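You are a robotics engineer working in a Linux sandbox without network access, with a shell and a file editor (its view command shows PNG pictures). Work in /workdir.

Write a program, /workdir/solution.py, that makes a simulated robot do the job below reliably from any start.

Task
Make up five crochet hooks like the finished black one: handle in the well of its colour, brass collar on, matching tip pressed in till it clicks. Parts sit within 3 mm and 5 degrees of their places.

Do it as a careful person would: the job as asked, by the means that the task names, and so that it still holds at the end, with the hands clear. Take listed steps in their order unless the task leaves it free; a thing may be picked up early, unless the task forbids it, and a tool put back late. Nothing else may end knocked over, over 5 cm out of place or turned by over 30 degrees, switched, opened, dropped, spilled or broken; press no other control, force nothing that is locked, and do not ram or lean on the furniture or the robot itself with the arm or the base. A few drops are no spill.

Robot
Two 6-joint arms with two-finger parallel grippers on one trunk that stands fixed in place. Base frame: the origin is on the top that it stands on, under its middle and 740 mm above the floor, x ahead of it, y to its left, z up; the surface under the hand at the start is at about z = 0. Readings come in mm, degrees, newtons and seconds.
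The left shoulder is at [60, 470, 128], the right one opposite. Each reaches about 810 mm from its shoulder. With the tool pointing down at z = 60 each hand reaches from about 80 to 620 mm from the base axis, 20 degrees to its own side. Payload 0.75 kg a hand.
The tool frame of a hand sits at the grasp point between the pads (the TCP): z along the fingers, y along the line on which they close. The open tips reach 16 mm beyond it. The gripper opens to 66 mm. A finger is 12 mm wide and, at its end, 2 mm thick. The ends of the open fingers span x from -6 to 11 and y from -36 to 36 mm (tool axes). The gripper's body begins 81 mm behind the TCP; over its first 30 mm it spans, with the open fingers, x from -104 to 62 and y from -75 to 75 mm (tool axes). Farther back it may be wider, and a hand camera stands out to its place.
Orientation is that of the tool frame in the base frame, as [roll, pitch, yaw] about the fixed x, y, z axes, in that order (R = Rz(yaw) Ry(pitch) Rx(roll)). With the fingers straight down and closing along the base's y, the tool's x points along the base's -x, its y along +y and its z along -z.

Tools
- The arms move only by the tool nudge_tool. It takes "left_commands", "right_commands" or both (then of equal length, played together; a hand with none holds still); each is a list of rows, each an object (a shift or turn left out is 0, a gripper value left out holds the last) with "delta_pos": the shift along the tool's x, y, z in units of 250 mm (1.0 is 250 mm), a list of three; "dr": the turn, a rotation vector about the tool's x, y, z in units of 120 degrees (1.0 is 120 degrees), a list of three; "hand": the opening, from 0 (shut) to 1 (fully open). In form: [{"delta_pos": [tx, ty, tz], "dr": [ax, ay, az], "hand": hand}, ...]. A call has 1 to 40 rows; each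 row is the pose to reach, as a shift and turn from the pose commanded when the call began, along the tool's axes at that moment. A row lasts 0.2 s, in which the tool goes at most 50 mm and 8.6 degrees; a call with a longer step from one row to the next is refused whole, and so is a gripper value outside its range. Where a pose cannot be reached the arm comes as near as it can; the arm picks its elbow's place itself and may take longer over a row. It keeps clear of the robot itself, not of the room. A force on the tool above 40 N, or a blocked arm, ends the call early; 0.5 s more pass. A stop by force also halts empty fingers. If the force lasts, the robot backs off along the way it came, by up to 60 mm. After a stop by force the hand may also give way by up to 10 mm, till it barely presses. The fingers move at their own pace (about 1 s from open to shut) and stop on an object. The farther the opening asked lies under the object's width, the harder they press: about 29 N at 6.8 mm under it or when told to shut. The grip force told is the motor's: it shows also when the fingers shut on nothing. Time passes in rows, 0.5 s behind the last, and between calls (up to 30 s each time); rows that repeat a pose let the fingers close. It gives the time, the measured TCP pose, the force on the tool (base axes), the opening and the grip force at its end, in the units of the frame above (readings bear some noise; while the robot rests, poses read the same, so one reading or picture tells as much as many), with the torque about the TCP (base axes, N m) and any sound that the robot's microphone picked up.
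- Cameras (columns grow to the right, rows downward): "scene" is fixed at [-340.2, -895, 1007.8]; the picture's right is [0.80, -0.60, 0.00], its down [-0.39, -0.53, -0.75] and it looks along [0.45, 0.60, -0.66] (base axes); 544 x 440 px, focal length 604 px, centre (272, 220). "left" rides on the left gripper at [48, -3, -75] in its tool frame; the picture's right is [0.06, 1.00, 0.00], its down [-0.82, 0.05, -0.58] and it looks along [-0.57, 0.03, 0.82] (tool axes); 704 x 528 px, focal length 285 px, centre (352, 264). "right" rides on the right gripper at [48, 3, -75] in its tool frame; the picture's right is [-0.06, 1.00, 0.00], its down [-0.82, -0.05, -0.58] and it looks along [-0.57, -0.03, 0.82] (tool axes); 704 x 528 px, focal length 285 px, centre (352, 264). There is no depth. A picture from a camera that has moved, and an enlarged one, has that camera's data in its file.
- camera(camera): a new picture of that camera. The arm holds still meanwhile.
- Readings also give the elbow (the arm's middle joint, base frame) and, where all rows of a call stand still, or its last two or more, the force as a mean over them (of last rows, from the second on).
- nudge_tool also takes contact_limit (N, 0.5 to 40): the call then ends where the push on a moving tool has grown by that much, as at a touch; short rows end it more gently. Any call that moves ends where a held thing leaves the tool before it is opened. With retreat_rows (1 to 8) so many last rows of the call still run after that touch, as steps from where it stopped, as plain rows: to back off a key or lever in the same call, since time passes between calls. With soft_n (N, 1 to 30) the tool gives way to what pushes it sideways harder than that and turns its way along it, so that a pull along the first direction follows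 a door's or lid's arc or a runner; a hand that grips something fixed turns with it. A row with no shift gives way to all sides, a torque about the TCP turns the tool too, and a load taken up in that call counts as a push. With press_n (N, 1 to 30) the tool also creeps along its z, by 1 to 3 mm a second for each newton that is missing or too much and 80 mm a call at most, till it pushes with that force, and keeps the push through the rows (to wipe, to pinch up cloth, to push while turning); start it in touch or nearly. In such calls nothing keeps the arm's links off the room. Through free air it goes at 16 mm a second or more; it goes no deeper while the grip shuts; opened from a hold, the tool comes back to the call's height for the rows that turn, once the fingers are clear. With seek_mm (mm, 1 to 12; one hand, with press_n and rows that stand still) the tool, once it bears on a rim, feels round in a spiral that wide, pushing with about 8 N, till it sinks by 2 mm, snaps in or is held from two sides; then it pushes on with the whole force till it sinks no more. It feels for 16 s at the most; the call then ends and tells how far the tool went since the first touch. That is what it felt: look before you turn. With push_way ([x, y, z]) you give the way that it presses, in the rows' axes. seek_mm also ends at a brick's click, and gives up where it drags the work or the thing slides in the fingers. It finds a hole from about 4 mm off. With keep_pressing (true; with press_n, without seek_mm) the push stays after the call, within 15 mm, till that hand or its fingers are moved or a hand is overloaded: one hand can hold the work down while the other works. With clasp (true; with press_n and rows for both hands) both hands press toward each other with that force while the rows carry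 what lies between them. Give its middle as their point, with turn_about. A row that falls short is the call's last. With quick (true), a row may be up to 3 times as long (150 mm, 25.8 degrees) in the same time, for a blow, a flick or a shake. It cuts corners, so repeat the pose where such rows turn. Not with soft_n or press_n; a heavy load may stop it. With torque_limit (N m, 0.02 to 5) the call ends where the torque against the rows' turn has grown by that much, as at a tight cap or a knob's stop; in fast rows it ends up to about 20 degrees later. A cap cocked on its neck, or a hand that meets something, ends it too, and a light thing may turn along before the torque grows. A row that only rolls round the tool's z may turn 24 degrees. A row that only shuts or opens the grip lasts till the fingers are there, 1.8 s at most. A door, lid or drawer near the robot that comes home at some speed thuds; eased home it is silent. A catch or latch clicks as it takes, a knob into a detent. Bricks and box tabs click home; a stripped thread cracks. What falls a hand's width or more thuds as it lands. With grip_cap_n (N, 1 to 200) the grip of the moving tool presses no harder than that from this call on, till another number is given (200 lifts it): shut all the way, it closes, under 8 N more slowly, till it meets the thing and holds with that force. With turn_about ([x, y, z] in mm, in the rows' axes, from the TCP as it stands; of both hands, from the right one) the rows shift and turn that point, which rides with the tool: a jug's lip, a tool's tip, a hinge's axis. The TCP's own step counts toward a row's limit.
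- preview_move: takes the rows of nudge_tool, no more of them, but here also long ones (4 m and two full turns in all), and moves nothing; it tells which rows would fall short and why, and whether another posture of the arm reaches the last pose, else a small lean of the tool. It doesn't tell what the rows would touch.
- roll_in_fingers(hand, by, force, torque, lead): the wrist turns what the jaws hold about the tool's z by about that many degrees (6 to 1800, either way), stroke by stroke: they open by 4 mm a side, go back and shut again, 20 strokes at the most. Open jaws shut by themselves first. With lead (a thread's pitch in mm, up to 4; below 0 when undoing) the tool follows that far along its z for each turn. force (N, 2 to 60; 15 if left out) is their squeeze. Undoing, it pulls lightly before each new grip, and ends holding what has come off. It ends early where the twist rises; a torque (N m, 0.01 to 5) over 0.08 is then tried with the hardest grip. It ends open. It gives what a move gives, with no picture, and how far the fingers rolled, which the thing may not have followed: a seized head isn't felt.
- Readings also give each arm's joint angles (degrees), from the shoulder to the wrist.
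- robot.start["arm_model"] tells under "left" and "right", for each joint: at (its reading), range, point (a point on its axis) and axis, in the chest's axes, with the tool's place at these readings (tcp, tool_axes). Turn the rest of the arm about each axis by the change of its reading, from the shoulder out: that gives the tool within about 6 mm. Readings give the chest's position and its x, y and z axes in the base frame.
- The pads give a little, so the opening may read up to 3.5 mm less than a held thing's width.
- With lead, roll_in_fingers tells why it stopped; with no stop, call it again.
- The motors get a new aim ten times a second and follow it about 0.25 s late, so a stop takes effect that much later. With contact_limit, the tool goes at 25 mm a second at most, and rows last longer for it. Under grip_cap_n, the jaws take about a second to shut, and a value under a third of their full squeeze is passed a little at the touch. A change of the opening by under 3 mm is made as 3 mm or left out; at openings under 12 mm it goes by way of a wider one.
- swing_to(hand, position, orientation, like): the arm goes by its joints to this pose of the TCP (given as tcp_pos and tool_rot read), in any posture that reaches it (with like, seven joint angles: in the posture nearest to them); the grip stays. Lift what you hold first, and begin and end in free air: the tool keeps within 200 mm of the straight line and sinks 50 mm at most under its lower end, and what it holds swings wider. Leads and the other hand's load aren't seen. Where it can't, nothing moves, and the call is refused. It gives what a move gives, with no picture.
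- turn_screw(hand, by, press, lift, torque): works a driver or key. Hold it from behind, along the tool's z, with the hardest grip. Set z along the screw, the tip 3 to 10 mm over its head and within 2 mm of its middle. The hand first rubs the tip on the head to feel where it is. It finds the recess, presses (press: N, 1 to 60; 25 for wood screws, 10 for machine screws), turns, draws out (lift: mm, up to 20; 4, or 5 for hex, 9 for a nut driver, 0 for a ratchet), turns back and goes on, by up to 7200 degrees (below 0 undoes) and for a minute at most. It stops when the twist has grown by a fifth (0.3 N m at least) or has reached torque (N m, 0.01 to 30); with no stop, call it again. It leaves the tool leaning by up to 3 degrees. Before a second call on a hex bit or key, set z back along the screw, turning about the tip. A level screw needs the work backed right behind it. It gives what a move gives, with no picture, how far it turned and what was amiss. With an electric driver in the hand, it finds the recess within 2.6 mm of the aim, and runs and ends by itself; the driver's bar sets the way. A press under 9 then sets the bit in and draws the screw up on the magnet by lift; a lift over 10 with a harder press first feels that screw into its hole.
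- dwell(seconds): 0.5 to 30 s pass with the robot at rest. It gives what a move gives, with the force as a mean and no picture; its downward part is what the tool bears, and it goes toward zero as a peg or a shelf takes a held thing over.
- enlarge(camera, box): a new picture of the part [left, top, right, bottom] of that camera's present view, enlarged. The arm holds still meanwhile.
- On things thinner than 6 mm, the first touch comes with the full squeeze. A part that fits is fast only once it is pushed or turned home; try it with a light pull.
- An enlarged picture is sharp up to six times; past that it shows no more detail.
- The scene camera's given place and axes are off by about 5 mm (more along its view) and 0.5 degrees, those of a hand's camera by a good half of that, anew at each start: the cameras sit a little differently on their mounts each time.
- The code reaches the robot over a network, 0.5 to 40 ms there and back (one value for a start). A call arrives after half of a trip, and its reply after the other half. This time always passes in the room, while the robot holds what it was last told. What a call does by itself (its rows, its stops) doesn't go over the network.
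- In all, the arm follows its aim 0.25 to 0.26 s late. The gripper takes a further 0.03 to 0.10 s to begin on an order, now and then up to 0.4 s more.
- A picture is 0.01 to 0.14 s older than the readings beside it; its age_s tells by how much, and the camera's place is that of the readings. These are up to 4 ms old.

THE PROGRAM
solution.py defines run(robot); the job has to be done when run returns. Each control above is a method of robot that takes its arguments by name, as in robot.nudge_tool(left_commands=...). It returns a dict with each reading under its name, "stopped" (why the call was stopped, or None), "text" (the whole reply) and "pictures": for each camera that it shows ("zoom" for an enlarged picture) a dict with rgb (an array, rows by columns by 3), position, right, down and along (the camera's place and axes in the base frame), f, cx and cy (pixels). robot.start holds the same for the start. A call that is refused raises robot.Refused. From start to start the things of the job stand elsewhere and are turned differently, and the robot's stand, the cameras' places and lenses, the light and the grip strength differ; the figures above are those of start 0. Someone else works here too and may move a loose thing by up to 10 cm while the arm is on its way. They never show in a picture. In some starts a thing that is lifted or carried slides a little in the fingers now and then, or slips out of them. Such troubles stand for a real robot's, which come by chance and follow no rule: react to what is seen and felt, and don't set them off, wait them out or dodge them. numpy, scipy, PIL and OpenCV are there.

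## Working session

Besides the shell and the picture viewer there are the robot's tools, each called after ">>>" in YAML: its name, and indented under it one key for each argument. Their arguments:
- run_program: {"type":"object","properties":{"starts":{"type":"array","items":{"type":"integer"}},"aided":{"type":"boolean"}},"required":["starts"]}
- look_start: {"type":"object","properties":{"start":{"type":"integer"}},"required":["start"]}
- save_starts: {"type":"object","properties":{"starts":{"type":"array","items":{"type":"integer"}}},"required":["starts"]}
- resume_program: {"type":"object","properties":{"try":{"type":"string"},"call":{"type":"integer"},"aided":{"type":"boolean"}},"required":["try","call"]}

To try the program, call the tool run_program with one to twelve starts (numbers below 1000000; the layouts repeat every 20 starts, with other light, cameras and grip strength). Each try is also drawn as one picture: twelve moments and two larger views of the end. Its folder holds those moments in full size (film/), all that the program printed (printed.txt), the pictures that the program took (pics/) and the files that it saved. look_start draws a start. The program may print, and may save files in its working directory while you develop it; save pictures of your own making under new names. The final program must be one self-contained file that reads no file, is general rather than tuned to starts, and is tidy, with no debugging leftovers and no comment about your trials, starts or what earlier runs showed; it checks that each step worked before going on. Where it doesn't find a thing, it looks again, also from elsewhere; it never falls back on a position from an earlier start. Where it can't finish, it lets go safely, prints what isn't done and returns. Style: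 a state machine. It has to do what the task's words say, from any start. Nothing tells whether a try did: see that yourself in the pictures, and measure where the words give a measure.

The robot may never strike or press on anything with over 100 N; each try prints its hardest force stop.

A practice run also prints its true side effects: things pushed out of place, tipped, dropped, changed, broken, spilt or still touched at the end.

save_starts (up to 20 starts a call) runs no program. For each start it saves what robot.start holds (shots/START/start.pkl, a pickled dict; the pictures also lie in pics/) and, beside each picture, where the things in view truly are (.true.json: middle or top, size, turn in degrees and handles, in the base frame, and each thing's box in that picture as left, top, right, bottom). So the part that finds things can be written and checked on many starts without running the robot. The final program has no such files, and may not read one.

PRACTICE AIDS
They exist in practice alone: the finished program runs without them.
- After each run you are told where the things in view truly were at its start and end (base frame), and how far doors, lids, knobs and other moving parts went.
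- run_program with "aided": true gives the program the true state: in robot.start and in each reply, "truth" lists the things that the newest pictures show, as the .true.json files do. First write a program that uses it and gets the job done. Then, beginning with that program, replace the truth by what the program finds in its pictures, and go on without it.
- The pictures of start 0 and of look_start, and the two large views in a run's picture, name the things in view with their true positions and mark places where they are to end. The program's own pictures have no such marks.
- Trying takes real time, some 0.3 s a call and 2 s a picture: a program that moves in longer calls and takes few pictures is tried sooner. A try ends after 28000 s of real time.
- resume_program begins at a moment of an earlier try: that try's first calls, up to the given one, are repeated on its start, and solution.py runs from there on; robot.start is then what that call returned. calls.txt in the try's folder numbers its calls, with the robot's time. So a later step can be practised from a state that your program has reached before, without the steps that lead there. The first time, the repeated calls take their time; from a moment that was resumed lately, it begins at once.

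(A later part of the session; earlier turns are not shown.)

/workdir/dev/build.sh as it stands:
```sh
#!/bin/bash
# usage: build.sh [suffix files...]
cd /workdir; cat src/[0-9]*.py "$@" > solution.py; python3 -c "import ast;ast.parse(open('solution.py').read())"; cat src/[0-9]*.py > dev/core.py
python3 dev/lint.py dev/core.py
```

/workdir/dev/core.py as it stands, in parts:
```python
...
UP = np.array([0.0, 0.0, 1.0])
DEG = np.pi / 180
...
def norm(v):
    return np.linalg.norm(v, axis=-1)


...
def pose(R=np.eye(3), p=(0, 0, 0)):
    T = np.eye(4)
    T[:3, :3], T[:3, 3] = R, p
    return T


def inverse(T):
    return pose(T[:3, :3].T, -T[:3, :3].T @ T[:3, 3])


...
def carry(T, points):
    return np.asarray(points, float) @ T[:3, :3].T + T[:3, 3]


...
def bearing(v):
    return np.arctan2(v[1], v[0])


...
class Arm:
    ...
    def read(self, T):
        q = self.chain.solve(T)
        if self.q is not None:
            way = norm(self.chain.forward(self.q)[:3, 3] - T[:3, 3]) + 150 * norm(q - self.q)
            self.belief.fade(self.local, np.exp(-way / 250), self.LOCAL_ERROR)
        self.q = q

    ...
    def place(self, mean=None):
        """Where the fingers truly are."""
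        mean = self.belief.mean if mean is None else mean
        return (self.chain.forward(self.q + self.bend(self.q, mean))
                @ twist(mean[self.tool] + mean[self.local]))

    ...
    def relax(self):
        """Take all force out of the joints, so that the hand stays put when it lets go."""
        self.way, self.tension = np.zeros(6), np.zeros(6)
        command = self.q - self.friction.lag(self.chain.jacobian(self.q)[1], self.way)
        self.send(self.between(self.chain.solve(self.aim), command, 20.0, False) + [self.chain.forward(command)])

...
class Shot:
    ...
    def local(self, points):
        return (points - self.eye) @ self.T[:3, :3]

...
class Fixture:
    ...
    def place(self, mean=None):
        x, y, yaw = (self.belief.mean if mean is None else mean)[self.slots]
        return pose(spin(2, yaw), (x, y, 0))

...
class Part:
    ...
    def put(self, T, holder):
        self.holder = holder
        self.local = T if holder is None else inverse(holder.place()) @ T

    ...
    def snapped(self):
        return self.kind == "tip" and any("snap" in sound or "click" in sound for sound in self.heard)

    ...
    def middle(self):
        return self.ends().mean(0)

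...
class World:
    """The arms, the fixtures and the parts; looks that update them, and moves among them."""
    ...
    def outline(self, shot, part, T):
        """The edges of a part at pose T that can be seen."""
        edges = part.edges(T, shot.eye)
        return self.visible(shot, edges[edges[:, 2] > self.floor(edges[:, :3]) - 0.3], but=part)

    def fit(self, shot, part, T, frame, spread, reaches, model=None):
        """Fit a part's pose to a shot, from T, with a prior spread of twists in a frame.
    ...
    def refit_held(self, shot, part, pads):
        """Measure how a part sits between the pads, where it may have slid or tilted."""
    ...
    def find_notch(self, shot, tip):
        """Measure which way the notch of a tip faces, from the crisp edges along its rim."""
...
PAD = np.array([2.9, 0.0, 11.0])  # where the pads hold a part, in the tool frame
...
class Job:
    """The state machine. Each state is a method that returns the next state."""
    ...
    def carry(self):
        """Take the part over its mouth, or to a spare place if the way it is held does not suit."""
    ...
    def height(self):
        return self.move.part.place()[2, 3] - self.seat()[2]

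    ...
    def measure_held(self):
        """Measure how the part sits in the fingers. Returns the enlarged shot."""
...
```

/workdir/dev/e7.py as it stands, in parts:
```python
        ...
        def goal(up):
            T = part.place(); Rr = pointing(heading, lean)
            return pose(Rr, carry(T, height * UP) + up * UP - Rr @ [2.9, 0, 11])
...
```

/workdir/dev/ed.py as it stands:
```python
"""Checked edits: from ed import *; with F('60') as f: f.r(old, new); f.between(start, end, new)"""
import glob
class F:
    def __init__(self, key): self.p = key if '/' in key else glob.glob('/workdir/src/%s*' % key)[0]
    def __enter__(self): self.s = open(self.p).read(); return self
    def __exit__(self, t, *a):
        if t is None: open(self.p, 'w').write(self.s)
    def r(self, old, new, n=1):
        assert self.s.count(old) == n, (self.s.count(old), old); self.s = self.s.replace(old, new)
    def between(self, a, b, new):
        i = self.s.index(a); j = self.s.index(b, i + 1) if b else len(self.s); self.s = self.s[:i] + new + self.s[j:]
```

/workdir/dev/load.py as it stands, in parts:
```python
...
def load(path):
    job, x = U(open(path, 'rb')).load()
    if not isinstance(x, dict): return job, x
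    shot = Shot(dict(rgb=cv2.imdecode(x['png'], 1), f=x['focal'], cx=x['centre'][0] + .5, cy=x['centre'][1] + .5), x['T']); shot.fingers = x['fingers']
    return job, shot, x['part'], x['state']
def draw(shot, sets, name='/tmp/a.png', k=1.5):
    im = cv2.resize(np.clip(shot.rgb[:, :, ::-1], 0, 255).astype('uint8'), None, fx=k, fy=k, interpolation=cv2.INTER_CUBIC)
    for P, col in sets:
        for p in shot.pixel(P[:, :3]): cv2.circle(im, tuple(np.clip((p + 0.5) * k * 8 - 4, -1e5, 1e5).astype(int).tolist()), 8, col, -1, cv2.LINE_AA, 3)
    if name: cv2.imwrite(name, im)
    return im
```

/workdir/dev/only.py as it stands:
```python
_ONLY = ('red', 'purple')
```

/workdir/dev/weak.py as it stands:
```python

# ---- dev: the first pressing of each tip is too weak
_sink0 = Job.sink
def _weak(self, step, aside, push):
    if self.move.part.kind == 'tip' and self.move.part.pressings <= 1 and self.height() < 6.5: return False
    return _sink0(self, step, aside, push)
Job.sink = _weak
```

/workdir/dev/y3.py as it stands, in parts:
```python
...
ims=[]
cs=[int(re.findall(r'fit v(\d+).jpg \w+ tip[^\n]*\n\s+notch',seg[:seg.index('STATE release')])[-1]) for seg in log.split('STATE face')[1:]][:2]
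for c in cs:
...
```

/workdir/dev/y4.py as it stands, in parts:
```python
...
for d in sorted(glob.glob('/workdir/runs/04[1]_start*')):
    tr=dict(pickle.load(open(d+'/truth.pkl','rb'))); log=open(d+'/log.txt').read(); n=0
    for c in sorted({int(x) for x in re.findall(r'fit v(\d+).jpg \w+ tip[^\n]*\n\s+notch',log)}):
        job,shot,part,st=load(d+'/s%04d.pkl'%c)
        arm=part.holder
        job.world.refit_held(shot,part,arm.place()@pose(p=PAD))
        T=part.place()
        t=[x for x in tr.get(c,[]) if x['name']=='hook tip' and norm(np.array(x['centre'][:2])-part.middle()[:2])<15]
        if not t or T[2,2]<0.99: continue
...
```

```bash
cd /workdir && cat src/30_vision.py; cat dev/load.py
```

```text
# ---------------------------------------------------------------- edges and pictures
# An edge model is an array with one row per edge point: its place, the edge's direction, the
# way out of the shape, and weights of the log colour that is higher inside than outside.

COLOURS = ("red", "yellow", "green", "blue", "purple")
CONTRAST = {"red": (1, -0.6, -0.4), "yellow": (0.4, 0.5, -0.9), "green": (-0.8, 0.8, 0),
            "blue": (-0.8, 0, 0.8), "purple": (0.1, -0.8, 0.7), "brass": (0.8, 0.4, -1.0),
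            "black": (-0.4, -0.3, -0.3), "grey": (-0.8, 0.1, 0.7), "light": (0.2, 0.4, 0.5), "any": (0, 0, 0)}
PAINTS = {"red": (170, 32, 35), "yellow": (200, 155, 20), "green": (35, 120, 55), "blue": (40, 80, 165),
          "purple": (115, 45, 140)}


def chroma(rgb):
    tone = np.log(np.asarray(rgb, float) + 10)
    return tone - tone.mean(-1, keepdims=True)


def edge_points(points, along, out, colour):
    return np.hstack(np.broadcast_arrays(points, along, out, np.array(CONTRAST[colour], float)))


def line_edge(a, b, out, count, colour):
    a, b = np.array(a, float), np.array(b, float)
    return edge_points(a + (b - a) * (np.arange(count)[:, None] + 0.5) / count, unit(b - a), out, colour)


def ring_edge(centre, radius, count, colour, out=(1, 0)):
    R = spin(2, (np.arange(count) + 0.5) * 2 * np.pi / count)
    return edge_points(centre + radius * R[..., 0], R[..., 1], out[0] * R[..., 0] + out[1] * UP, colour)


def carry_edges(T, edges):
    R = T[:3, :3].T
    return np.hstack([carry(T, edges[:, :3]), edges[:, 3:6] @ R, edges[:, 6:9] @ R, edges[:, 9:]])


def camera_pose(picture):
    axes = np.array([picture["right"], picture["down"], picture["along"]], float).T
    return pose(rotation(rotation_vector(axes)), picture["position"])


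def finger_edges(opening):
    edges = []
    for side in (-1, 1):
        near, far = (np.array([x, side * opening / 2, 15.5]) for x in (7.7, -1.9))
        back, inner = np.array([0.211, side * 0.4, -1]), np.array([-0.321, side * 0.08, -1])
        corner = near + [0, side * 3.0, 0]
        edges += [line_edge(near - [1.4, 0, 0], far + [1.4, 0, 0], [0, -side, 0], 8, "black"),
                  line_edge(corner + 2 * back, corner + 26 * back, [1, 0, 1], 12, "black"),
                  line_edge(far + 2 * inner, far + 22 * inner, [0, -side, 0], 12, "black")]
    return np.vstack(edges)


def finger_hulls(opening):
    """Each finger as a convex body: rows of a face's normal and offset, in the tool frame."""
    slices = ((15.5, -1.9, 7.7, 0, 3), (-40, -22, 20, 4, 26), (-55, -29, 29, 5, 30), (-77, -29, 29, 5, 30))
    return [ConvexHull([(x, side * (opening / 2 + y), z) for z, x0, x1, y0, y1 in slices
                        for x in (x0, x1) for y in (y0, y1)]).equations for side in (-1, 1)]


def sample(image, pixels, blend=cv2.INTER_LINEAR):
    flat = pixels.astype(np.float32).reshape(len(pixels), -1, 2)
    values = cv2.remap(image, flat, None, blend, borderMode=cv2.BORDER_CONSTANT, borderValue=[np.nan] * 3)
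    return values.reshape(pixels.shape[:-1] + (3,))


class Shot:
    """A picture with the best guess of its camera's pose."""

    def __init__(self, picture, T, mount=None, opening=0.0):
        self.rgb = np.asarray(picture["rgb"], np.float32)
        self.size = np.array(self.rgb.shape[1::-1])
        self.focal, self.centre = picture["f"], np.array([picture["cx"], picture["cy"]]) - 0.5
        self.T = T
        self.fingers = [] if mount is None else [faces @ mount for faces in finger_hulls(opening)]
        self.tones = None

    @property
    def eye(self):
        return self.T[:3, 3]

    def local(self, points):
        return (points - self.eye) @ self.T[:3, :3]

    def project(self, local):
        return self.centre + self.focal * local[..., :2] / np.maximum(local[..., 2:], 1)

    def pixel(self, points):
        return self.project(self.local(points))

    def behind_fingers(self, local):
        hidden = np.zeros(len(local), bool)
        for faces in self.fingers:
            slope = local @ faces[:, :3].T
            cut = (1.2 - faces[:, 3]) / np.where(np.abs(slope) < 1e-9, 1e-9, slope)
            hidden |= np.where(slope < 0, cut, 0).max(1) < np.minimum(np.where(slope < 0, 1, cut).min(1), 1)
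        return hidden

    def sees(self, points):
        local = self.local(points)
        pixels = self.project(local)
        return ((local[:, 2] > 20) & (pixels > 5).all(1) & (pixels < self.size - 6).all(1)
                & ~self.behind_fingers(local))

    def shows(self, points, colour, strength):
        """For each of the points, whether it has this one of the five colours."""
        tint = chroma(sample(self.rgb, self.pixel(points)))
        nearest = (tint @ unit(chroma(list(PAINTS.values()))).T).argmax(1)
        wanted = COLOURS.index("yellow" if colour == "brass" else colour)
        return (nearest == wanted) & (norm(tint) > strength)

    def match(self, edges, reach, shiny=False):
        """Look for each edge along its normal, within `reach` pixels.

        Returns how far out it lies, whether it was seen, and the pixels it moves per mm.
        """
        points, local = edges[:, :3], self.local(edges[:, :3])
        pixels = self.project(local)
        along = unit(self.pixel(points + 0.05 * edges[:, 3:6]) - pixels)
        normal = along[:, ::-1] * [1, -1]
        normal *= np.where((normal * (self.pixel(points + 0.05 * edges[:, 6:9]) - pixels)).sum(1) < 0, -1, 1)[:, None]
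        gain = np.c_[normal * self.focal, -(normal * (pixels - self.centre)).sum(1)] / local[:, 2:]

        steps = np.arange(-reach - 2, reach + 2.01, 0.5)
        rgb = sample(self.rgb, pixels[:, None, None] + normal[:, None, None] * steps[:, None, None]
                     + along[:, None, None] * np.array([[-1], [0], [1]])).mean(2)
        if shiny:  # glints on brass would outshine its outline, so they are tinted and dimmed
            rgb *= 1 - np.clip((rgb[..., 1:2] - 190) / 50, 0, 1) * [0, 0.2, 0.6]
            rgb *= 110 / np.maximum(rgb.max(-1, keepdims=True), 110)
        tone = np.log(rgb + 12)
        smooth = (tone[:, :-2] + tone[:, 1:-1] + tone[:, 2:]) / 3
        step = np.nan_to_num(smooth[:, :-6] - smooth[:, 6:])
        contrast = np.where(edges[:, 9:].any(1)[:, None], np.einsum("nkc,nc->nk", step, edges[:, 9:]), 0.7 * norm(step))
        sharpness = np.nan_to_num(norm(rgb[:, 3:-5] - rgb[:, 5:-3]))
        best = (np.clip(contrast, 0, 0.5) * np.sqrt(sharpness) * np.exp(-0.5 * (steps[4:-4] / reach) ** 2)).argmax(1)
        rows = np.arange(len(edges))
        across = np.nan_to_num(rgb[rows[:, None], best[:, None] + np.arange(9)])
        drop = -np.diff(np.einsum("nkc,nc->nk", across, unit(across[:, :2].sum(1) - across[:, -2:].sum(1))))
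        drop = np.clip(drop - 0.3 * drop.max(1, keepdims=True), 0, None)
        offset = steps[best + 4] + drop @ np.arange(-1.75, 1.76, 0.5) / np.maximum(drop.sum(1), 1e-6)
        return offset, contrast[rows, best] > 0.06, gain @ self.T[:3, :3].T

    def crispness(self, points, along):
        """For each point, from 0 to 1, how crisp an edge the picture has there in the given direction."""
        pixels = self.pixel(points)
        normal = unit(self.pixel(points + 0.05 * along) - pixels)[..., ::-1] * [1, -1]
        steps = norm(np.diff([np.log(sample(self.rgb, pixels + gap * normal) + 12) for gap in (-3, -1, 1, 3)], axis=0))
        peak = np.nan_to_num(steps[1] - (steps[0] + steps[2]) / 2).clip(0)
        return peak / (peak + 0.15)

    def sweep(self, edges, shifts, gap):
        """How well the edges fit the picture at each of the shifts."""
        if self.tones is None:
            self.tones = np.log(cv2.GaussianBlur(self.rgb, (0, 0), 0.8) + 12)
            cells = np.stack(np.meshgrid(*(np.arange(2, n, 4) for n in self.size)), -1)
            rays = np.concatenate([(cells - self.centre) / self.focal, np.ones_like(cells[..., :1])], -1)
            hidden = self.behind_fingers(500 * rays.reshape(-1, 3)).reshape(cells.shape[:2])
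            self.tones[cv2.resize(hidden.astype(np.uint8), tuple(self.size.tolist())) > 0] = np.nan
        moves = (shifts @ self.T[:3, :3]).astype(np.float32)
        tones = []
        for side in (-gap, gap):
            local = self.local(edges[:, :3] + side * edges[:, 6:9]).astype(np.float32)
            scale = np.float32(self.focal) / np.maximum(local[:, 2:] + moves[:, 2], 1)
            pixels = np.stack([(local[:, i:i + 1] + moves[:, i]) * scale + np.float32(self.centre[i])
                               for i in (0, 1)], -1)
            tones.append(sample(self.tones, pixels, cv2.INTER_NEAREST))
        contrast = ((tones[0] - tones[1]) @ edges[:, 9:, None].astype(np.float32))[..., 0]
        return np.clip(np.nan_to_num(contrast), -0.15, 0.3).sum(0)


def robust_step(H, offset, information, pull, reach):
    """The change that best explains the edges' offsets and a prior, and what is known after it."""
    step = np.zeros(H.shape[1])
    noise = max(0.35, reach / 5) ** 2 * max(1.0, len(H) / 30)
    for width in (reach / 2, reach / 4, reach / 4):
        weight = 1 / (1 + ((offset - H @ step) / width) ** 2) / noise
        total = information + H.T @ (H * weight[:, None])
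        step = np.linalg.solve(total, H.T @ (weight * offset) + information @ pull)
    return step, total


def rigid_gain(points, gain, pivot):
    """Pixels that edges move per twist of their body about the pivot."""
    return np.hstack([gain, np.cross(points - pivot, gain)])


def calibrate_mount(picture, mount, opening):
    """Find the camera's place on the hand from the fingertips in its picture."""
    shot, edges, change = Shot(picture, mount), finger_edges(opening), np.zeros(6)
    information = np.diag(1 / np.array([8, 8, 8, 0.002, 0.002, 0.002]) ** 2)
    for reach in (16, 12, 8, 4, 2, 2):
        moved = carry_edges(twist(change), edges)
        offset, seen, gain = shot.match(moved, reach)
        H = rigid_gain(moved[:, :3], gain, np.zeros(3))
        change = change + robust_step(H[seen], offset[seen], information, -change, reach)[0]
    return inverse(twist(change)) @ mount, np.mean(seen & (np.abs(offset) < 0.7))

import sys, pickle; sys.path.insert(0, '/workdir/dev')
from core import *
np.set_printoptions(suppress=True, precision=2, linewidth=200)
class U(pickle.Unpickler):
    def persistent_load(self, p): return None
def load(path):
    job, x = U(open(path, 'rb')).load()
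    if not isinstance(x, dict): return job, x
    shot = Shot(dict(rgb=cv2.imdecode(x['png'], 1), f=x['focal'], cx=x['centre'][0] + .5, cy=x['centre'][1] + .5), x['T']); shot.fingers = x['fingers']
    return job, shot, x['part'], x['state']
def draw(shot, sets, name='/tmp/a.png', k=1.5):
    im = cv2.resize(np.clip(shot.rgb[:, :, ::-1], 0, 255).astype('uint8'), None, fx=k, fy=k, interpolation=cv2.INTER_CUBIC)
    for P, col in sets:
        for p in shot.pixel(P[:, :3]): cv2.circle(im, tuple(np.clip((p + 0.5) * k * 8 - 4, -1e5, 1e5).astype(int).tolist()), 8, col, -1, cv2.LINE_AA, 3)
    if name: cv2.imwrite(name, im)
    return im
```

```bash
cd /workdir/dev && ./build.sh dev/dbg.py && cat > y13.py <<'EOF'
from load import *
import glob,re
w=lambda x:(x+180)%360-180
S=[]
for d in sorted(glob.glob('/workdir/runs/04[1-9]_start*')):
    try: tr=dict(pickle.load(open(d+'/truth.pkl','rb')))
    except Exception: continue
    if not tr: continue
    log=open(d+'/log.txt').read()
    for seg in log.split('STATE face')[1:]:
        seg=seg[:seg.index('STATE')]
        cs=[int(x) for x in re.findall(r'fit v(\d+).jpg \w+ tip[^\n]*\n\s+notch',seg)]
        pre=None
        for c in cs:
            job,shot,part,st=load(d+'/s%04d.pkl'%c)
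            if pre is None: pre=part.local.copy()
            t=[x for x in tr.get(c,[]) if x['name']=='hook tip' and norm(np.array(x['centre'][:2])-part.middle()[:2])<15]
            if t: S.append((d[-4:],c,job,shot,part,pre,t[0]['yaw']))
print(len(S))
def ev(f):
    out=[]
    for d,c,job,shot,part,pre,yaw in S:
        part.local=pre.copy(); part.facing_known=True
        f(job.world,shot,part,part.holder.place()@pose(p=PAD))
        ch=inverse(pre)@part.local
        job.world.find_notch(shot,part)
        out.append((w(bearing(part.place()[:3,0])/DEG-yaw),*carry(part.local,29*UP)-carry(pre,29*UP),w(bearing((part.holder.place()@pre)[:3,0])/DEG-yaw)))
    return np.array(out)
def tight(sp):
    def f(W,shot,part,pads):
        T,share,count=W.fit(shot,part,part.place(),pads,sp,(20,12,7,4,3))
        if share>0.5: part.put(T,part.holder)
    return f
R={}
for name,f in (('now',World.refit_held),('none',lambda *a:None),('t1',tight([.3,.3,2,.005,.01,.005])),('t2',tight([.1,.3,2,.005,.002,.005])),('t3',tight([.6,.5,2,.01,.02,.01]))):
    o=R[name]=ev(f); e=o[:,0]
    print(name,'rms %.2f max %.1f'%(np.sqrt(np.mean(e**2)),np.abs(e).max()))
for i,s in enumerate(S): print(s[0],s[1],s[4].colour,*['%s %+.1f'%(n,R[n][i,0]) for n in R],R['now'][i,1:4],R['t1'][i,1:4],'pre %+.1f'%R['now'][i,4])
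EOF
python3 y13.py
```

```text
28
now rms 1.71 max 4.1
none rms 28.08 max 147.8
t1 rms 27.88 max 147.5
t2 rms 27.88 max 147.5
t3 rms 27.96 max 147.8
4008 550 purple now -3.5 none -1.5 t1 -2.0 t2 -1.8 t3 -2.5 [ 1.01 -0.09 -0.1 ] [ 0.11 -0.21 -0.07] pre -1.1
4008 553 purple now -2.8 none +0.2 t1 -0.7 t2 -0.4 t3 -1.4 [ 1.04 -0.13 -0.11] [ 0.11 -0.2  -0.07] pre -0.7
4008 605 blue now -3.6 none +1.5 t1 -0.5 t2 +0.9 t3 -1.3 [ 1.76 -0.12 -0.53] [ 0.26 -0.11 -0.14] pre -1.0
4008 608 blue now -4.1 none +1.9 t1 -0.8 t2 +0.8 t3 -1.4 [ 1.73 -0.12 -0.55] [ 0.26 -0.13 -0.11] pre -1.1
4008 656 green now +1.5 none -1.1 t1 -1.3 t2 -1.4 t3 -1.8 [ 2.42  0.05 -1.42] [ 0.11  0.09 -0.09] pre -1.3
4008 659 green now -0.3 none +0.4 t1 -0.3 t2 -0.7 t3 -0.4 [ 0.88  0.21 -0.42] [ 0.17  0.   -0.22] pre -0.7
4008 662 green now -0.2 none -0.9 t1 -1.3 t2 -1.3 t3 -1.7 [ 1.45  0.22 -0.49] [ 0.18 -0.06 -0.21] pre -0.8
4008 707 yellow now +2.0 none -1.0 t1 -0.4 t2 -0.6 t3 -0.2 [ 1.61  0.29 -0.07] [-0.01  0.18  0.2 ] pre -0.6
4008 710 yellow now +1.3 none -0.6 t1 -0.4 t2 -0.5 t3 -0.1 [ 1.2   0.12 -0.06] [0.02 0.11 0.13] pre -0.4
4008 757 red now -2.0 none -1.5 t1 -1.7 t2 -1.6 t3 -2.0 [-0.72 -0.04 -0.04] [-0.06 -0.02 -0.22] pre -1.7
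4012 440 purple now +0.5 none -0.8 t1 -0.7 t2 -0.8 t3 -0.5 [ 0.97 -0.09  0.  ] [ 0.12 -0.1   0.09] pre -1.0
4012 480 blue now +0.4 none +0.1 t1 -0.1 t2 -0.2 t3 -0.1 [ 1.22 -0.1  -0.25] [ 0.1  -0.17 -0.03] pre -0.2
4012 521 green now +0.0 none -0.6 t1 -0.6 t2 -0.6 t3 -0.5 [ 0.87 -0.01 -0.13] [ 0.06 -0.01 -0.02] pre -0.6
4012 568 yellow now +1.7 none -0.0 t1 +0.1 t2 -0.0 t3 +1.1 [ 2.14 -0.5  -0.89] [ 0.17  0.03 -0.27] pre -0.4
4012 571 yellow now +0.3 none -0.3 t1 -0.5 t2 -0.9 t3 -0.1 [ 2.2   0.54 -1.  ] [ 0.26  0.34 -0.36] pre -0.7
4012 574 yellow now +0.4 none +0.0 t1 -0.1 t2 -0.3 t3 +0.2 [ 0.63  0.14 -0.57] [ 0.16  0.17 -0.28] pre -0.3
4012 617 red now -0.9 none -0.6 t1 -0.8 t2 -0.6 t3 -0.9 [-0.07 -0.   -0.33] [-0.12 -0.01 -0.25] pre -0.6
4012 620 red now -0.1 none +0.1 t1 +0.2 t2 +0.2 t3 +0.7 [-0.42 -0.02 -0.14] [ 0.14 -0.14 -0.33] pre -0.2
4013 820 purple now +2.1 none +0.8 t1 -0.1 t2 +0.3 t3 +0.9 [ 1.72 -0.15 -0.89] [ 0.37 -0.24 -0.6 ] pre +0.2
4013 859 blue now +1.6 none +14.0 t1 +0.2 t2 +0.6 t3 +0.6 [ 1.76 -0.07 -5.22] [ 0.49 -0.19 -4.93] pre +0.2
4013 899 green now +0.7 none -0.1 t1 -0.1 t2 -0.1 t3 +0.1 [ 1.37 -0.05 -1.59] [ 0.24 -0.05 -1.17] pre +0.1
4013 945 yellow now +1.8 none +1.9 t1 +1.6 t2 +1.3 t3 +2.1 [ 0.78 -0.17 -1.75] [ 0.19 -0.64 -1.18] pre +1.5
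4013 994 red now +0.3 none +147.8 t1 +147.5 t2 +147.5 t3 +147.8 [-0.08 -0.56 -7.3 ] [-0.07 -0.1  -4.22] pre +0.1
4015 431 purple now +0.9 none +1.6 t1 +1.3 t2 +1.7 t3 +1.0 [ 0.33  0.02 -0.23] [ 0.14  0.01 -0.06] pre +0.8
4015 471 blue now +0.8 none +0.5 t1 +0.3 t2 +0.4 t3 +0.3 [ 1.01 -0.09 -0.22] [ 0.01 -0.05  0.05] pre +0.3
4015 512 green now -0.1 none -0.9 t1 -0.7 t2 -0.7 t3 -0.6 [ 0.56  0.12 -0.29] [ 0.03  0.12 -0.18] pre -0.9
4015 554 yellow now +1.3 none +0.3 t1 +0.1 t2 -0.1 t3 +0.0 [ 1.06  0.33 -0.27] [ 0.23  0.35 -0.17] pre +0.5
4015 602 red now +0.9 none +0.3 t1 +0.6 t2 +0.6 t3 +0.7 [ 0.24 -0.06 -0.28] [-0.01 -0.01 -0.25] pre +0.6
```

```bash
cd /workdir/dev && cat > e_tmp.py <<'EOF'
from ed import *
with F('50') as f:
    f.r('''        """Measure how a part sits between the pads, where it may have slid or tilted."""
        T = part.place()
        spread = np.array([2, 0.5, 2, 0.01, {"handle": 0.08, "collar": 0.03, "tip": 0.04}[part.kind], 0.01])
        best, slides = 0.5, (0, 5, -5, 10) + (-10, 15, 20, 25) * (part.kind != "collar")
        for tilt, slide in itertools.product((0, 10, -10, 20, -20, 30, -30), slides):
''','''        """Measure how a part sits between the pads, where it may have slid or, unless it is seated, tilted."""
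        T, tilts = part.place(), (0, 10, -10, 20, -20, 30, -30)
        spread = [2, 0.5, 2, 0.01, {"handle": 0.08, "collar": 0.03, "tip": 0.04}[part.kind], 0.01]
        if part.pressings:
            pads, tilts, spread = T @ pose(p=part.hold * UP), (0,), [0.3, 0.3, 2, 0.008, 0.008, 0.005]
        best, slides = 0.5, (0, 5, -5, 10) + (-10, 15, 20, 25) * (part.kind != "collar")
        for tilt, slide in itertools.product(tilts, slides):
''')
EOF
python3 e_tmp.py && ./build.sh dev/dbg.py && sed -i "s/for name,f in (('now',World.refit_held),.*/for name,f in (('now',World.refit_held),('t1',tight([.3,.3,2,.005,.01,.005]))):/" y13.py && python3 y13.py
```

```text
28
now rms 27.95 max 147.8
t1 rms 27.88 max 147.5
4008 550 purple now -1.9 t1 -2.0 [ 0.11 -0.17 -0.07] [ 0.11 -0.21 -0.07] pre -1.1
4008 553 purple now -0.8 t1 -0.7 [ 0.12 -0.16 -0.07] [ 0.11 -0.2  -0.07] pre -0.7
4008 605 blue now -0.2 t1 -0.5 [ 0.29 -0.12 -0.09] [ 0.26 -0.11 -0.14] pre -1.0
4008 608 blue now -0.4 t1 -0.8 [ 0.29 -0.13 -0.06] [ 0.26 -0.13 -0.11] pre -1.1
4008 656 green now -1.4 t1 -1.3 [ 0.18  0.12 -0.15] [ 0.11  0.09 -0.09] pre -1.3
4008 659 green now -0.4 t1 -0.3 [ 0.18  0.07 -0.16] [ 0.17  0.   -0.22] pre -0.7
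4008 662 green now -1.6 t1 -1.3 [ 0.19  0.03 -0.13] [ 0.18 -0.06 -0.21] pre -0.8
4008 707 yellow now -0.3 t1 -0.4 [-0.02  0.12  0.16] [-0.01  0.18  0.2 ] pre -0.6
4008 710 yellow now -0.5 t1 -0.4 [0.01 0.05 0.08] [0.02 0.11 0.13] pre -0.4
4008 757 red now -1.8 t1 -1.7 [-0.07 -0.   -0.22] [-0.06 -0.02 -0.22] pre -1.7
4012 440 purple now -0.7 t1 -0.7 [ 0.11 -0.08  0.09] [ 0.12 -0.1   0.09] pre -1.0
4012 480 blue now -0.2 t1 -0.1 [ 0.11 -0.1  -0.02] [ 0.1  -0.17 -0.03] pre -0.2
4012 521 green now -0.5 t1 -0.6 [ 0.06 -0.02 -0.03] [ 0.06 -0.01 -0.02] pre -0.6
4012 568 yellow now +0.1 t1 +0.1 [ 0.27  0.1  -0.27] [ 0.17  0.03 -0.27] pre -0.4
4012 571 yellow now -0.6 t1 -0.5 [ 0.19  0.38 -0.25] [ 0.26  0.34 -0.36] pre -0.7
4012 574 yellow now -0.2 t1 -0.1 [ 0.12  0.24 -0.21] [ 0.16  0.17 -0.28] pre -0.3
4012 617 red now -0.8 t1 -0.8 [-0.2  0.  -0.2] [-0.12 -0.01 -0.25] pre -0.6
4012 620 red now +0.1 t1 +0.2 [-0.03 -0.11 -0.25] [ 0.14 -0.14 -0.33] pre -0.2
4013 820 purple now +0.2 t1 -0.1 [ 0.4  -0.18 -0.56] [ 0.37 -0.24 -0.6 ] pre +0.2
4013 859 blue now +0.5 t1 +0.2 [ 0.58 -0.13 -4.82] [ 0.49 -0.19 -4.93] pre +0.2
4013 899 green now +0.0 t1 -0.1 [ 0.26 -0.03 -1.09] [ 0.24 -0.05 -1.17] pre +0.1
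4013 945 yellow now +1.7 t1 +1.6 [ 0.21 -0.72 -1.09] [ 0.19 -0.64 -1.18] pre +1.5
4013 994 red now +147.8 t1 +147.5 [0. 0. 0.] [-0.07 -0.1  -4.22] pre +0.1
4015 431 purple now +1.4 t1 +1.3 [ 0.14  0.   -0.03] [ 0.14  0.01 -0.06] pre +0.8
4015 471 blue now +0.3 t1 +0.3 [ 0.02 -0.    0.02] [ 0.01 -0.05  0.05] pre +0.3
4015 512 green now -0.6 t1 -0.7 [ 0.04  0.09 -0.18] [ 0.03  0.12 -0.18] pre -0.9
4015 554 yellow now +0.1 t1 +0.1 [ 0.19  0.36 -0.18] [ 0.23  0.35 -0.17] pre +0.5
4015 602 red now +0.7 t1 +0.6 [ 0.01 -0.03 -0.27] [-0.01 -0.01 -0.25] pre +0.6
```

```bash
cd /workdir/dev && cat > y14.py <<'EOF'
from load import *
job,shot,part,st=load('/workdir/runs/041_start4013/s0994.pkl')
W=job.world; T=part.place(); pads=T@pose(p=29*UP)
ims=[]
for sl in (0,5,10):
  for sp in ([0.3,0.3,2,0.008,0.008,0.005],[0.5,0.5,3,0.01,0.01,0.005]):
    F,share,count=W.fit(shot,part,T@pose(p=-sl*UP),pads,sp,(20,12,7,4,3))
    print(sl,share,count,carry(inverse(T)@F,29*UP)-29*UP)
  ims.append(draw(shot,[(W.outline(shot,part,F),(0,255,0))],None,1.0))
W.refit_held.__func__
cv2.imwrite('/tmp/a.png',np.hstack(ims[:2]))
EOF
python3 y14.py; grep -n "STATE\|pressed\|held\|facing" /workdir/runs/041_start4013/log.txt | tail -32
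```

```text
0 0.4375 7 [0.12 0.11 3.76]
0 0.625 10 [0.19 0.18 3.86]
5 0.5625 9 [ 0.08  0.08 -4.96]
5 0.47368421052631576 9 [ 0.18  0.38 -4.04]
10 0.4 6 [ 0.03  0.08 -7.7 ]
10 0.4 6 [ 0.08  0.07 -7.69]
1658:   STATE press ('right', 'yellow tip') call 939
1660:   pressed 8 [-1.09 -1.17  4.39] [-0.29  1.62] []
1662:   pressed 12 [-0.94 -0.86  3.1 ] [-0.19  1.61] []
1664:   pressed 15 [-1.23 -1.35 -2.34] [0.25 2.15] ['heard: snap']
1665:   STATE face ('right', 'yellow tip') call 942
1671:   held yellow tip [ 4.53 -0.35  8.9 ] [ 0.02 -0.01 -1.  ]
1672:   facing 0.95 [-0.49  1.8 ]
1673:   STATE release ('right', 'yellow tip') call 945
1677:   STATE check ('right', 'yellow tip') call 948
1681:   STATE choose ('right', 'yellow tip') call 950
1683:   STATE approach ('right', 'red tip') call 950
1696:   STATE take ('right', 'red tip') call 962
1703:   held red tip [ 2.82 -0.12 10.11] [-0.21  0.   -0.98]
1704:   STATE carry ('right', 'red tip') call 966
1707:   STATE line_up ('right', 'red tip') call 968
1713:   held red tip [ 3.02 -0.1   9.99] [-0.2  -0.   -0.98]
1721:   held red tip [ 3.03 -0.11  9.96] [-0.2  -0.   -0.98]
1725:   STATE enter ('right', 'red tip') call 976
1736:   STATE insert ('right', 'red tip') call 982
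1745:   STATE press ('right', 'red tip') call 986
1747:   pressed 8 [-0.15 -1.29  4.73] [0.3  0.72] []
1749:   pressed 12 [-0.13 -1.35  4.21] [0.27 0.81] []
1751:   pressed 15 [-0.52 -2.16  2.89] [0.41 0.97] []
1753:   pressed 18 [-0.34 -1.64 -0.94] [0.47 1.1 ] []
1755:   pressed 21 [-1.5  -1.72 -7.39] [1.03 1.54] ['heard: snap']
1756:   STATE face ('right', 'red tip') call 991
1810:   held red tip [ 2.96 -0.67  2.65] [-0.19  0.   -0.98]
1811:   facing -1.49 [-0.04  1.42]
1812:   STATE release ('right', 'red tip') call 994
1816:   STATE check ('right', 'red tip') call 997
1819:   STATE choose ('right', 'red tip') call 999
1820:   STATE finish None call 999
```

View /tmp/a.png

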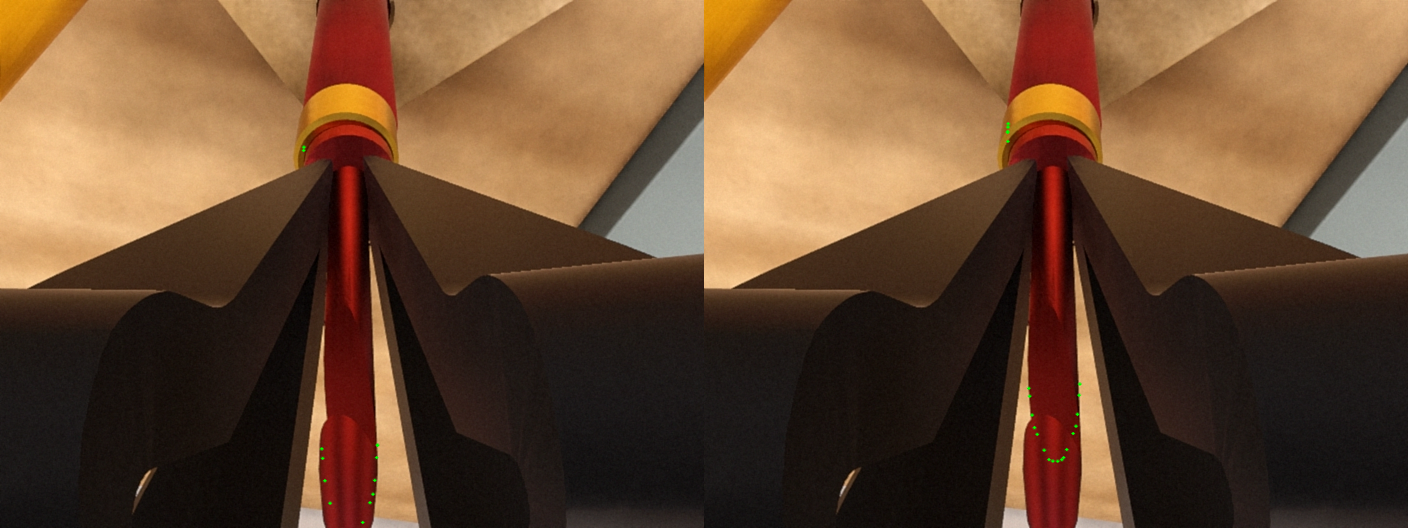

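```bash
cd /workdir/dev && cat > e_tmp.py <<'EOF'
from ed import *
with F('50') as f:
    f.between('''        """Measure how a part sits between the pads, where''','''            start = pads @''','''        """Measure how a part sits between the pads, where it may have slid or tilted unless it is seated."""
        T, best = part.place(), 0.5
        tilts, slides = (0, 10, -10, 20, -20, 30, -30), (0, 5, -5, 10) + (-10, 15, 20, 25) * (part.kind != "collar")
        spread = [2, 0.5, 2, 0.01, {"handle": 0.08, "collar": 0.03, "tip": 0.04}[part.kind], 0.01]
        if part.snapped():
            tilts, slides, spread = [0], [0], [0.3, 0.3, 1.0, 0.008, 0.008, 0.005]
        for tilt, slide in itertools.product(tilts, slides):
''')
with F('60') as f:
    f.r('''        arm.relax()
        self.measure_held()
''','''        arm.relax()
        part.local = part.local @ pose(p=-self.height() * UP)  # the fingers may have slid down it
        self.measure_held()
''')
EOF
python3 e_tmp.py && ./build.sh dev/dbg.py && sed -n '/def refit_held/,/def find_notch/p' ../src/50_world.py && python3 - <<'EOF'
import re
s=open('y13.py').read()
s=s.replace("part.local=pre.copy(); part.facing_known=True","part.local=pre.copy(); part.facing_known=True; part.local=part.local@pose(p=-job.height()*UP); p0=part.local")
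s=s.replace("carry(pre,29*UP)","carry(p0,29*UP)")
open('y13.py','w').write(s)
EOF
python3 y13.py
```

```text
    def refit_held(self, shot, part, pads):
        """Measure how a part sits between the pads, where it may have slid or tilted unless it is seated."""
        T, best = part.place(), 0.5
        tilts, slides = (0, 10, -10, 20, -20, 30, -30), (0, 5, -5, 10) + (-10, 15, 20, 25) * (part.kind != "collar")
        spread = [2, 0.5, 2, 0.01, {"handle": 0.08, "collar": 0.03, "tip": 0.04}[part.kind], 0.01]
        if part.snapped():
            tilts, slides, spread = [0], [0], [0.3, 0.3, 1.0, 0.008, 0.008, 0.005]
        for tilt, slide in itertools.product(tilts, slides):
            start = pads @ pose(spin(1, tilt * DEG)) @ inverse(pads) @ T @ pose(p=-slide * UP)
            fitted, share, count = self.fit(shot, part, start, pads, spread, (20, 12, 7, 4, 3))
            merit = share * min(count / 14, 1) - 0.002 * (abs(tilt) + abs(slide))
            if merit > best:
                best = merit
                part.put(fitted, part.holder)
            if best > 0.8:
                break

    def find_notch(self, shot, tip):
28
now rms 0.88 max 1.9
t1 rms 0.84 max 2.0
4008 550 purple now -1.9 t1 -2.0 [ 0.11 -0.17 -0.03] [ 0.11 -0.21 -0.02] pre -1.1
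4008 553 purple now -0.8 t1 -0.9 [ 0.11 -0.16 -0.23] [ 0.11 -0.2  -0.24] pre -0.7
4008 605 blue now -0.7 t1 -0.5 [ 0.35 -0.12  1.14] [ 0.28 -0.11  1.15] pre -1.0
4008 608 blue now -0.5 t1 -0.5 [ 0.36 -0.16  1.08] [ 0.29 -0.13  1.09] pre -1.1
4008 656 green now -1.6 t1 -1.3 [0.19 0.15 1.36] [0.14 0.09 1.38] pre -1.3
4008 659 green now -0.4 t1 -0.3 [0.23 0.08 0.87] [0.19 0.01 0.85] pre -0.7
4008 662 green now -1.5 t1 -1.3 [0.21 0.03 0.53] [ 0.19 -0.06  0.46] pre -0.8
4008 707 yellow now -0.3 t1 -0.3 [-0.02  0.12 -0.  ] [-0.01  0.18  0.04] pre -0.6
4008 710 yellow now -0.5 t1 -0.4 [ 0.    0.05 -0.37] [ 0.02  0.11 -0.34] pre -0.4
4008 757 red now -1.7 t1 -1.7 [-0.03 -0.    0.73] [-0.06 -0.02  0.78] pre -1.7
4012 440 purple now -0.7 t1 -0.7 [ 0.12 -0.07  0.22] [ 0.12 -0.1   0.22] pre -1.0
4012 480 blue now -0.2 t1 -0.1 [ 0.17 -0.1   0.23] [ 0.11 -0.17  0.33] pre -0.2
4012 521 green now -0.5 t1 -0.6 [ 0.07 -0.02  0.28] [ 0.06 -0.01  0.3 ] pre -0.6
4012 568 yellow now +0.1 t1 +0.2 [0.36 0.11 0.13] [0.42 0.1  0.1 ] pre -0.4
4012 571 yellow now -0.6 t1 -0.5 [0.26 0.38 0.08] [0.28 0.34 0.02] pre -0.7
4012 574 yellow now -0.2 t1 -0.1 [ 0.18  0.24 -0.03] [ 0.18  0.17 -0.07] pre -0.3
4012 617 red now -0.8 t1 -0.7 [-0.01 -0.02  0.37] [-0.   -0.02  0.36] pre -0.6
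4012 620 red now +0.3 t1 +0.1 [ 0.15 -0.15 -0.14] [ 0.06 -0.11 -0.12] pre -0.2
4013 820 purple now +0.3 t1 -0.0 [ 0.44 -0.17  0.59] [ 0.38 -0.24  0.58] pre +0.2
4013 859 blue now +0.5 t1 +0.3 [ 0.66 -0.12  0.49] [ 0.59 -0.17  0.41] pre +0.2
4013 899 green now +0.0 t1 -0.0 [ 0.33 -0.03  1.08] [ 0.27 -0.05  1.07] pre +0.1
4013 945 yellow now +1.7 t1 +1.7 [ 0.32 -0.56  0.54] [ 0.22 -0.62  0.5 ] pre +1.5
4013 994 red now +0.7 t1 +0.7 [0. 0. 0.] [0. 0. 0.] pre +0.1
4015 431 purple now +1.4 t1 +1.3 [0.16 0.   0.06] [0.15 0.01 0.05] pre +0.8
4015 471 blue now +0.3 t1 +0.3 [ 0.03 -0.01  0.36] [ 0.02 -0.05  0.4 ] pre +0.3
4015 512 green now -0.6 t1 -0.6 [0.09 0.1  1.33] [0.05 0.13 1.41] pre -0.9
4015 554 yellow now +0.1 t1 +0.1 [0.19 0.35 0.67] [0.23 0.36 0.7 ] pre +0.5
4015 602 red now +0.7 t1 +0.7 [ 0.03 -0.02  0.59] [-0.   -0.    0.64] pre +0.6
```

```bash
cd /workdir/dev && sed -i 's/\[0.3, 0.3, 1.0, 0.008, 0.008, 0.005\]/[0.3, 0.3, 1.5, 0.008, 0.008, 0.005]/' ../src/50_world.py && cat > askew.py <<'EOF'

# ---- dev: tips go in askew and are left so at first
_line0, _face0 = Job.line_up, Job.face
def _line(self):
    if self.move.part.kind == 'tip' and self.move.goal.colour: self.move.turn = (14 if self.move.part.colour == 'red' else -25) * DEG
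    return _line0(self)
def face(self):
    if self.move.part.pressings <= 1:
        self.move.arm.relax()
        self.move.part.local = self.move.part.local @ pose(p=-self.height() * UP)
        self.measure_held()
        return self.release
    return _face0(self)
_line.__name__ = 'line_up'
Job.line_up, Job.face = _line, face
EOF
./build.sh dev/dbg.py dev/only.py dev/askew.py
```

```text
(no output)
```

>>> run_program:
  starts: [4016,4017]
  aided: true

```text
start 4016: the program ran to its end; ended at 423 s after 321 calls; force stops 0; side effects: none; picture: runs/042_start4016/film.png
truly, at the start (base frame, mm): hook stand middle [329.0, -80.0, 20.0], turned -168.0 degrees; hook handle middle [377.0, 200.0, 57.0], turned -80.0 degrees; brass collar middle [261.0, -311.0, 25.0], turned -91.0 degrees; hook handle middle [283.0, 213.0, 57.0], turned -80.0 degrees; brass collar middle [260.0, -359.0, 25.0], turned -91.0 degrees; hook handle middle [305.0, 95.0, 57.0], turned -80.0 degrees; brass collar middle [259.0, -407.0, 25.0], turned -91.0 degrees; hook handle middle [388.0, 141.0, 57.0], turned -80.0 degrees; brass collar middle [259.0, -455.0, 25.0], turned -91.0 degrees; hook handle middle [294.0, 154.0, 57.0], turned -80.0 degrees; brass collar middle [258.0, -503.0, 25.0], turned -91.0 degrees; hook tip middle [324.0, -408.0, 46.0], turned -91.0 degrees; hook tip middle [379.0, -444.0, 46.0], turned -91.0 degrees; hook tip middle [324.0, -478.0, 46.0], turned -91.0 degrees; hook tip middle [325.0, -338.0, 46.0], turned -91.0 degrees; hook tip middle [380.0, -374.0, 46.0], turned -91.0 degrees
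truly, at the end (base frame, mm): hook stand middle [329.0, -80.0, 20.0], turned -169.0 degrees; hook handle middle [449.0, -68.0, 62.0], turned -70.0 degrees; brass collar middle [449.0, -69.0, 107.0], turned -117.0 degrees; hook handle middle [283.0, 213.0, 57.0], turned -80.0 degrees; brass collar middle [259.0, -360.0, 25.0], turned -91.0 degrees; hook handle middle [305.0, 95.0, 57.0], turned -80.0 degrees; brass collar middle [258.0, -408.0, 25.0], turned -91.0 degrees; hook handle middle [388.0, 141.0, 57.0], turned -80.0 degrees; brass collar middle [258.0, -456.0, 25.0], turned -91.0 degrees; hook tip middle [450.0, -68.0, 140.0], turned -168.0 degrees; hook tip middle [378.0, -445.0, 46.0], turned -91.0 degrees; hook tip middle [322.0, -479.0, 46.0], turned -91.0 degrees; hook tip middle [324.0, -339.0, 46.0], turned -91.0 degrees; hook tip middle [261.0, -107.0, 140.0], turned -168.0 degrees; hook tip board middle [313.0, -409.0, 10.0], turned -91.0 degrees; handle board middle [338.0, 162.0, 10.0], turned -80.0 degrees
check: the purple tip does not face like the black one
check: the red tip does not face like the black one

start 4017: the program ran to its end; ended at 421 s after 322 calls; force stops 0; side effects: none; picture: runs/042_start4017/film.png
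truly, at the start (base frame, mm): hook stand middle [347.0, -143.0, 20.0], turned 177.0 degrees; hook handle middle [394.0, 216.0, 57.0], turned -88.0 degrees; brass collar middle [285.0, -301.0, 25.0], turned -99.0 degrees; hook handle middle [303.0, 243.0, 57.0], turned -88.0 degrees; brass collar middle [277.0, -349.0, 25.0], turned -99.0 degrees; hook handle middle [307.0, 123.0, 57.0], turned -88.0 degrees; brass collar middle [270.0, -396.0, 25.0], turned -99.0 degrees; hook handle middle [396.0, 156.0, 57.0], turned -88.0 degrees; brass collar middle [262.0, -443.0, 25.0], turned -99.0 degrees; hook handle middle [305.0, 183.0, 57.0], turned -88.0 degrees; brass collar middle [255.0, -491.0, 25.0], turned -99.0 degrees; hook tip middle [334.0, -406.0, 46.0], turned -99.0 degrees; hook tip middle [383.0, -449.0, 46.0], turned -99.0 degrees; hook tip middle [323.0, -475.0, 46.0], turned -99.0 degrees; hook tip middle [345.0, -337.0, 46.0], turned -99.0 degrees; hook tip middle [394.0, -380.0, 46.0], turned -99.0 degrees
truly, at the end (base frame, mm): hook stand middle [348.0, -143.0, 20.0], turned 177.0 degrees; hook handle middle [466.0, -162.0, 62.0], turned -19.0 degrees; brass collar middle [284.0, -301.0, 25.0], turned -99.0 degrees; hook handle middle [303.0, 243.0, 57.0], turned -88.0 degrees; brass collar middle [277.0, -349.0, 25.0], turned -99.0 degrees; hook handle middle [307.0, 123.0, 57.0], turned -88.0 degrees; brass collar middle [269.0, -396.0, 25.0], turned -99.0 degrees; hook handle middle [396.0, 156.0, 57.0], turned -88.0 degrees; brass collar middle [466.0, -161.0, 107.0], turned -61.0 degrees; hook handle middle [275.0, -152.0, 62.0], turned -142.0 degrees; brass collar middle [275.0, -152.0, 107.0], turned -36.0 degrees; hook tip middle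 [467.0, -163.0, 140.0], turned 178.0 degrees; hook tip middle [383.0, -449.0, 46.0], turned -99.0 degrees; hook tip middle [323.0, -475.0, 46.0], turned -99.0 degrees; hook tip middle [344.0, -337.0, 46.0], turned -99.0 degrees; hook tip middle [275.0, -151.0, 140.0], turned 178.0 degrees
check: the purple tip does not face like the black one
check: the red tip does not face like the black one
```

```bash
cd /workdir/dev && ./build.sh dev/dbg.py dev/only.py dev/weak.py
```

```text
(no output)
```

>>> run_program:
  starts: [4018,4019]
  aided: true

```text
start 4018: the program ran to its end; ended at 366 s after 282 calls; force stops 0; side effects: none; picture: runs/043_start4018/film.png
truly, at the start (base frame, mm): hook stand middle [288.0, -183.0, 20.0], turned -2.0 degrees; hook handle middle [322.0, 188.0, 57.0], turned -85.0 degrees; brass collar middle [228.0, -366.0, 25.0], turned -91.0 degrees; hook handle middle [230.0, 210.0, 57.0], turned -85.0 degrees; brass collar middle [227.0, -414.0, 25.0], turned -91.0 degrees; hook handle middle [239.0, 91.0, 57.0], turned -85.0 degrees; brass collar middle [226.0, -462.0, 25.0], turned -91.0 degrees; hook handle middle [327.0, 128.0, 57.0], turned -85.0 degrees; brass collar middle [225.0, -510.0, 25.0], turned -91.0 degrees; hook handle middle [235.0, 150.0, 57.0], turned -85.0 degrees; brass collar middle [224.0, -558.0, 25.0], turned -91.0 degrees; hook tip middle [291.0, -463.0, 46.0], turned -91.0 degrees; hook tip middle [345.0, -499.0, 46.0], turned -91.0 degrees; hook tip middle [289.0, -533.0, 46.0], turned -91.0 degrees; hook tip middle [292.0, -393.0, 46.0], turned -91.0 degrees; hook tip middle [346.0, -429.0, 46.0], turned -91.0 degrees
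truly, at the end (base frame, mm): hook stand middle [288.0, -183.0, 20.0], turned -2.0 degrees; hook handle middle [169.0, -167.0, 62.0], turned -87.0 degrees; brass collar middle [228.0, -366.0, 25.0], turned -91.0 degrees; hook handle middle [229.0, 210.0, 57.0], turned -85.0 degrees; brass collar middle [227.0, -414.0, 25.0], turned -91.0 degrees; brass collar middle [361.0, -173.0, 107.0], turned -65.0 degrees; hook handle middle [327.0, 128.0, 57.0], turned -85.0 degrees; brass collar middle [224.0, -510.0, 25.0], turned -91.0 degrees; hook handle middle [361.0, -173.0, 62.0], turned -97.0 degrees; brass collar middle [169.0, -168.0, 107.0], turned 2.0 degrees; hook tip middle [169.0, -166.0, 140.0], turned -2.0 degrees; hook tip middle [345.0, -500.0, 46.0], turned -91.0 degrees; hook tip middle [289.0, -533.0, 46.0], turned -91.0 degrees; hook tip middle [292.0, -393.0, 46.0], turned -91.0 degrees; hook tip middle [360.0, -173.0, 140.0], turned -1.0 degrees; hook tip board middle [280.0, -463.0, 10.0], turned -91.0 degrees
check: the purple tip was not heard to snap in
check: the red tip was not heard to snap in

start 4019: the program ran to its end; ended at 405 s after 306 calls; force stops 0; side effects: none; picture: runs/043_start4019/film.png
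truly, at the start (base frame, mm): hook stand middle [325.0, -200.0, 20.0], turned -116.0 degrees; hook handle middle [366.0, 144.0, 57.0], turned -84.0 degrees; brass collar middle [257.0, -435.0, 25.0], turned -94.0 degrees; hook handle middle [274.0, 165.0, 57.0], turned -84.0 degrees; brass collar middle [253.0, -483.0, 25.0], turned -94.0 degrees; hook handle middle [285.0, 46.0, 57.0], turned -84.0 degrees; brass collar middle [250.0, -531.0, 25.0], turned -94.0 degrees; hook handle middle [372.0, 84.0, 57.0], turned -84.0 degrees; brass collar middle [246.0, -579.0, 25.0], turned -94.0 degrees; hook handle middle [279.0, 106.0, 57.0], turned -84.0 degrees; brass collar middle [242.0, -627.0, 25.0], turned -94.0 degrees; hook tip middle [314.0, -536.0, 46.0], turned -94.0 degrees; hook tip middle [367.0, -575.0, 46.0], turned -94.0 degrees; hook tip middle [309.0, -606.0, 46.0], turned -94.0 degrees; hook tip middle [320.0, -466.0, 46.0], turned -94.0 degrees; hook tip middle [372.0, -505.0, 46.0], turned -94.0 degrees
truly, at the end (base frame, mm): hook stand middle [326.0, -200.0, 20.0], turned -117.0 degrees; hook handle middle [390.0, -98.0, 62.0], turned -62.0 degrees; brass collar middle [257.0, -435.0, 25.0], turned -94.0 degrees; hook handle middle [274.0, 165.0, 57.0], turned -84.0 degrees; brass collar middle [305.0, -270.0, 107.0], turned -57.0 degrees; hook handle middle [285.0, 46.0, 57.0], turned -84.0 degrees; brass collar middle [250.0, -531.0, 25.0], turned -94.0 degrees; hook handle middle [372.0, 84.0, 57.0], turned -84.0 degrees; brass collar middle [246.0, -579.0, 25.0], turned -94.0 degrees; hook handle middle [305.0, -270.0, 62.0], turned 136.0 degrees; brass collar middle [390.0, -98.0, 107.0], turned -47.0 degrees; hook tip middle [390.0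, -98.0, 140.0], turned -116.0 degrees; hook tip middle [367.0, -575.0, 46.0], turned -94.0 degrees; hook tip middle [309.0, -606.0, 46.0], turned -94.0 degrees; hook tip middle [320.0, -466.0, 46.0], turned -94.0 degrees; hook tip middle [305.0, -270.0, 140.0], turned -117.0 degrees
check: the purple tip was not heard to snap in
check: the red tip was not heard to snap in
```

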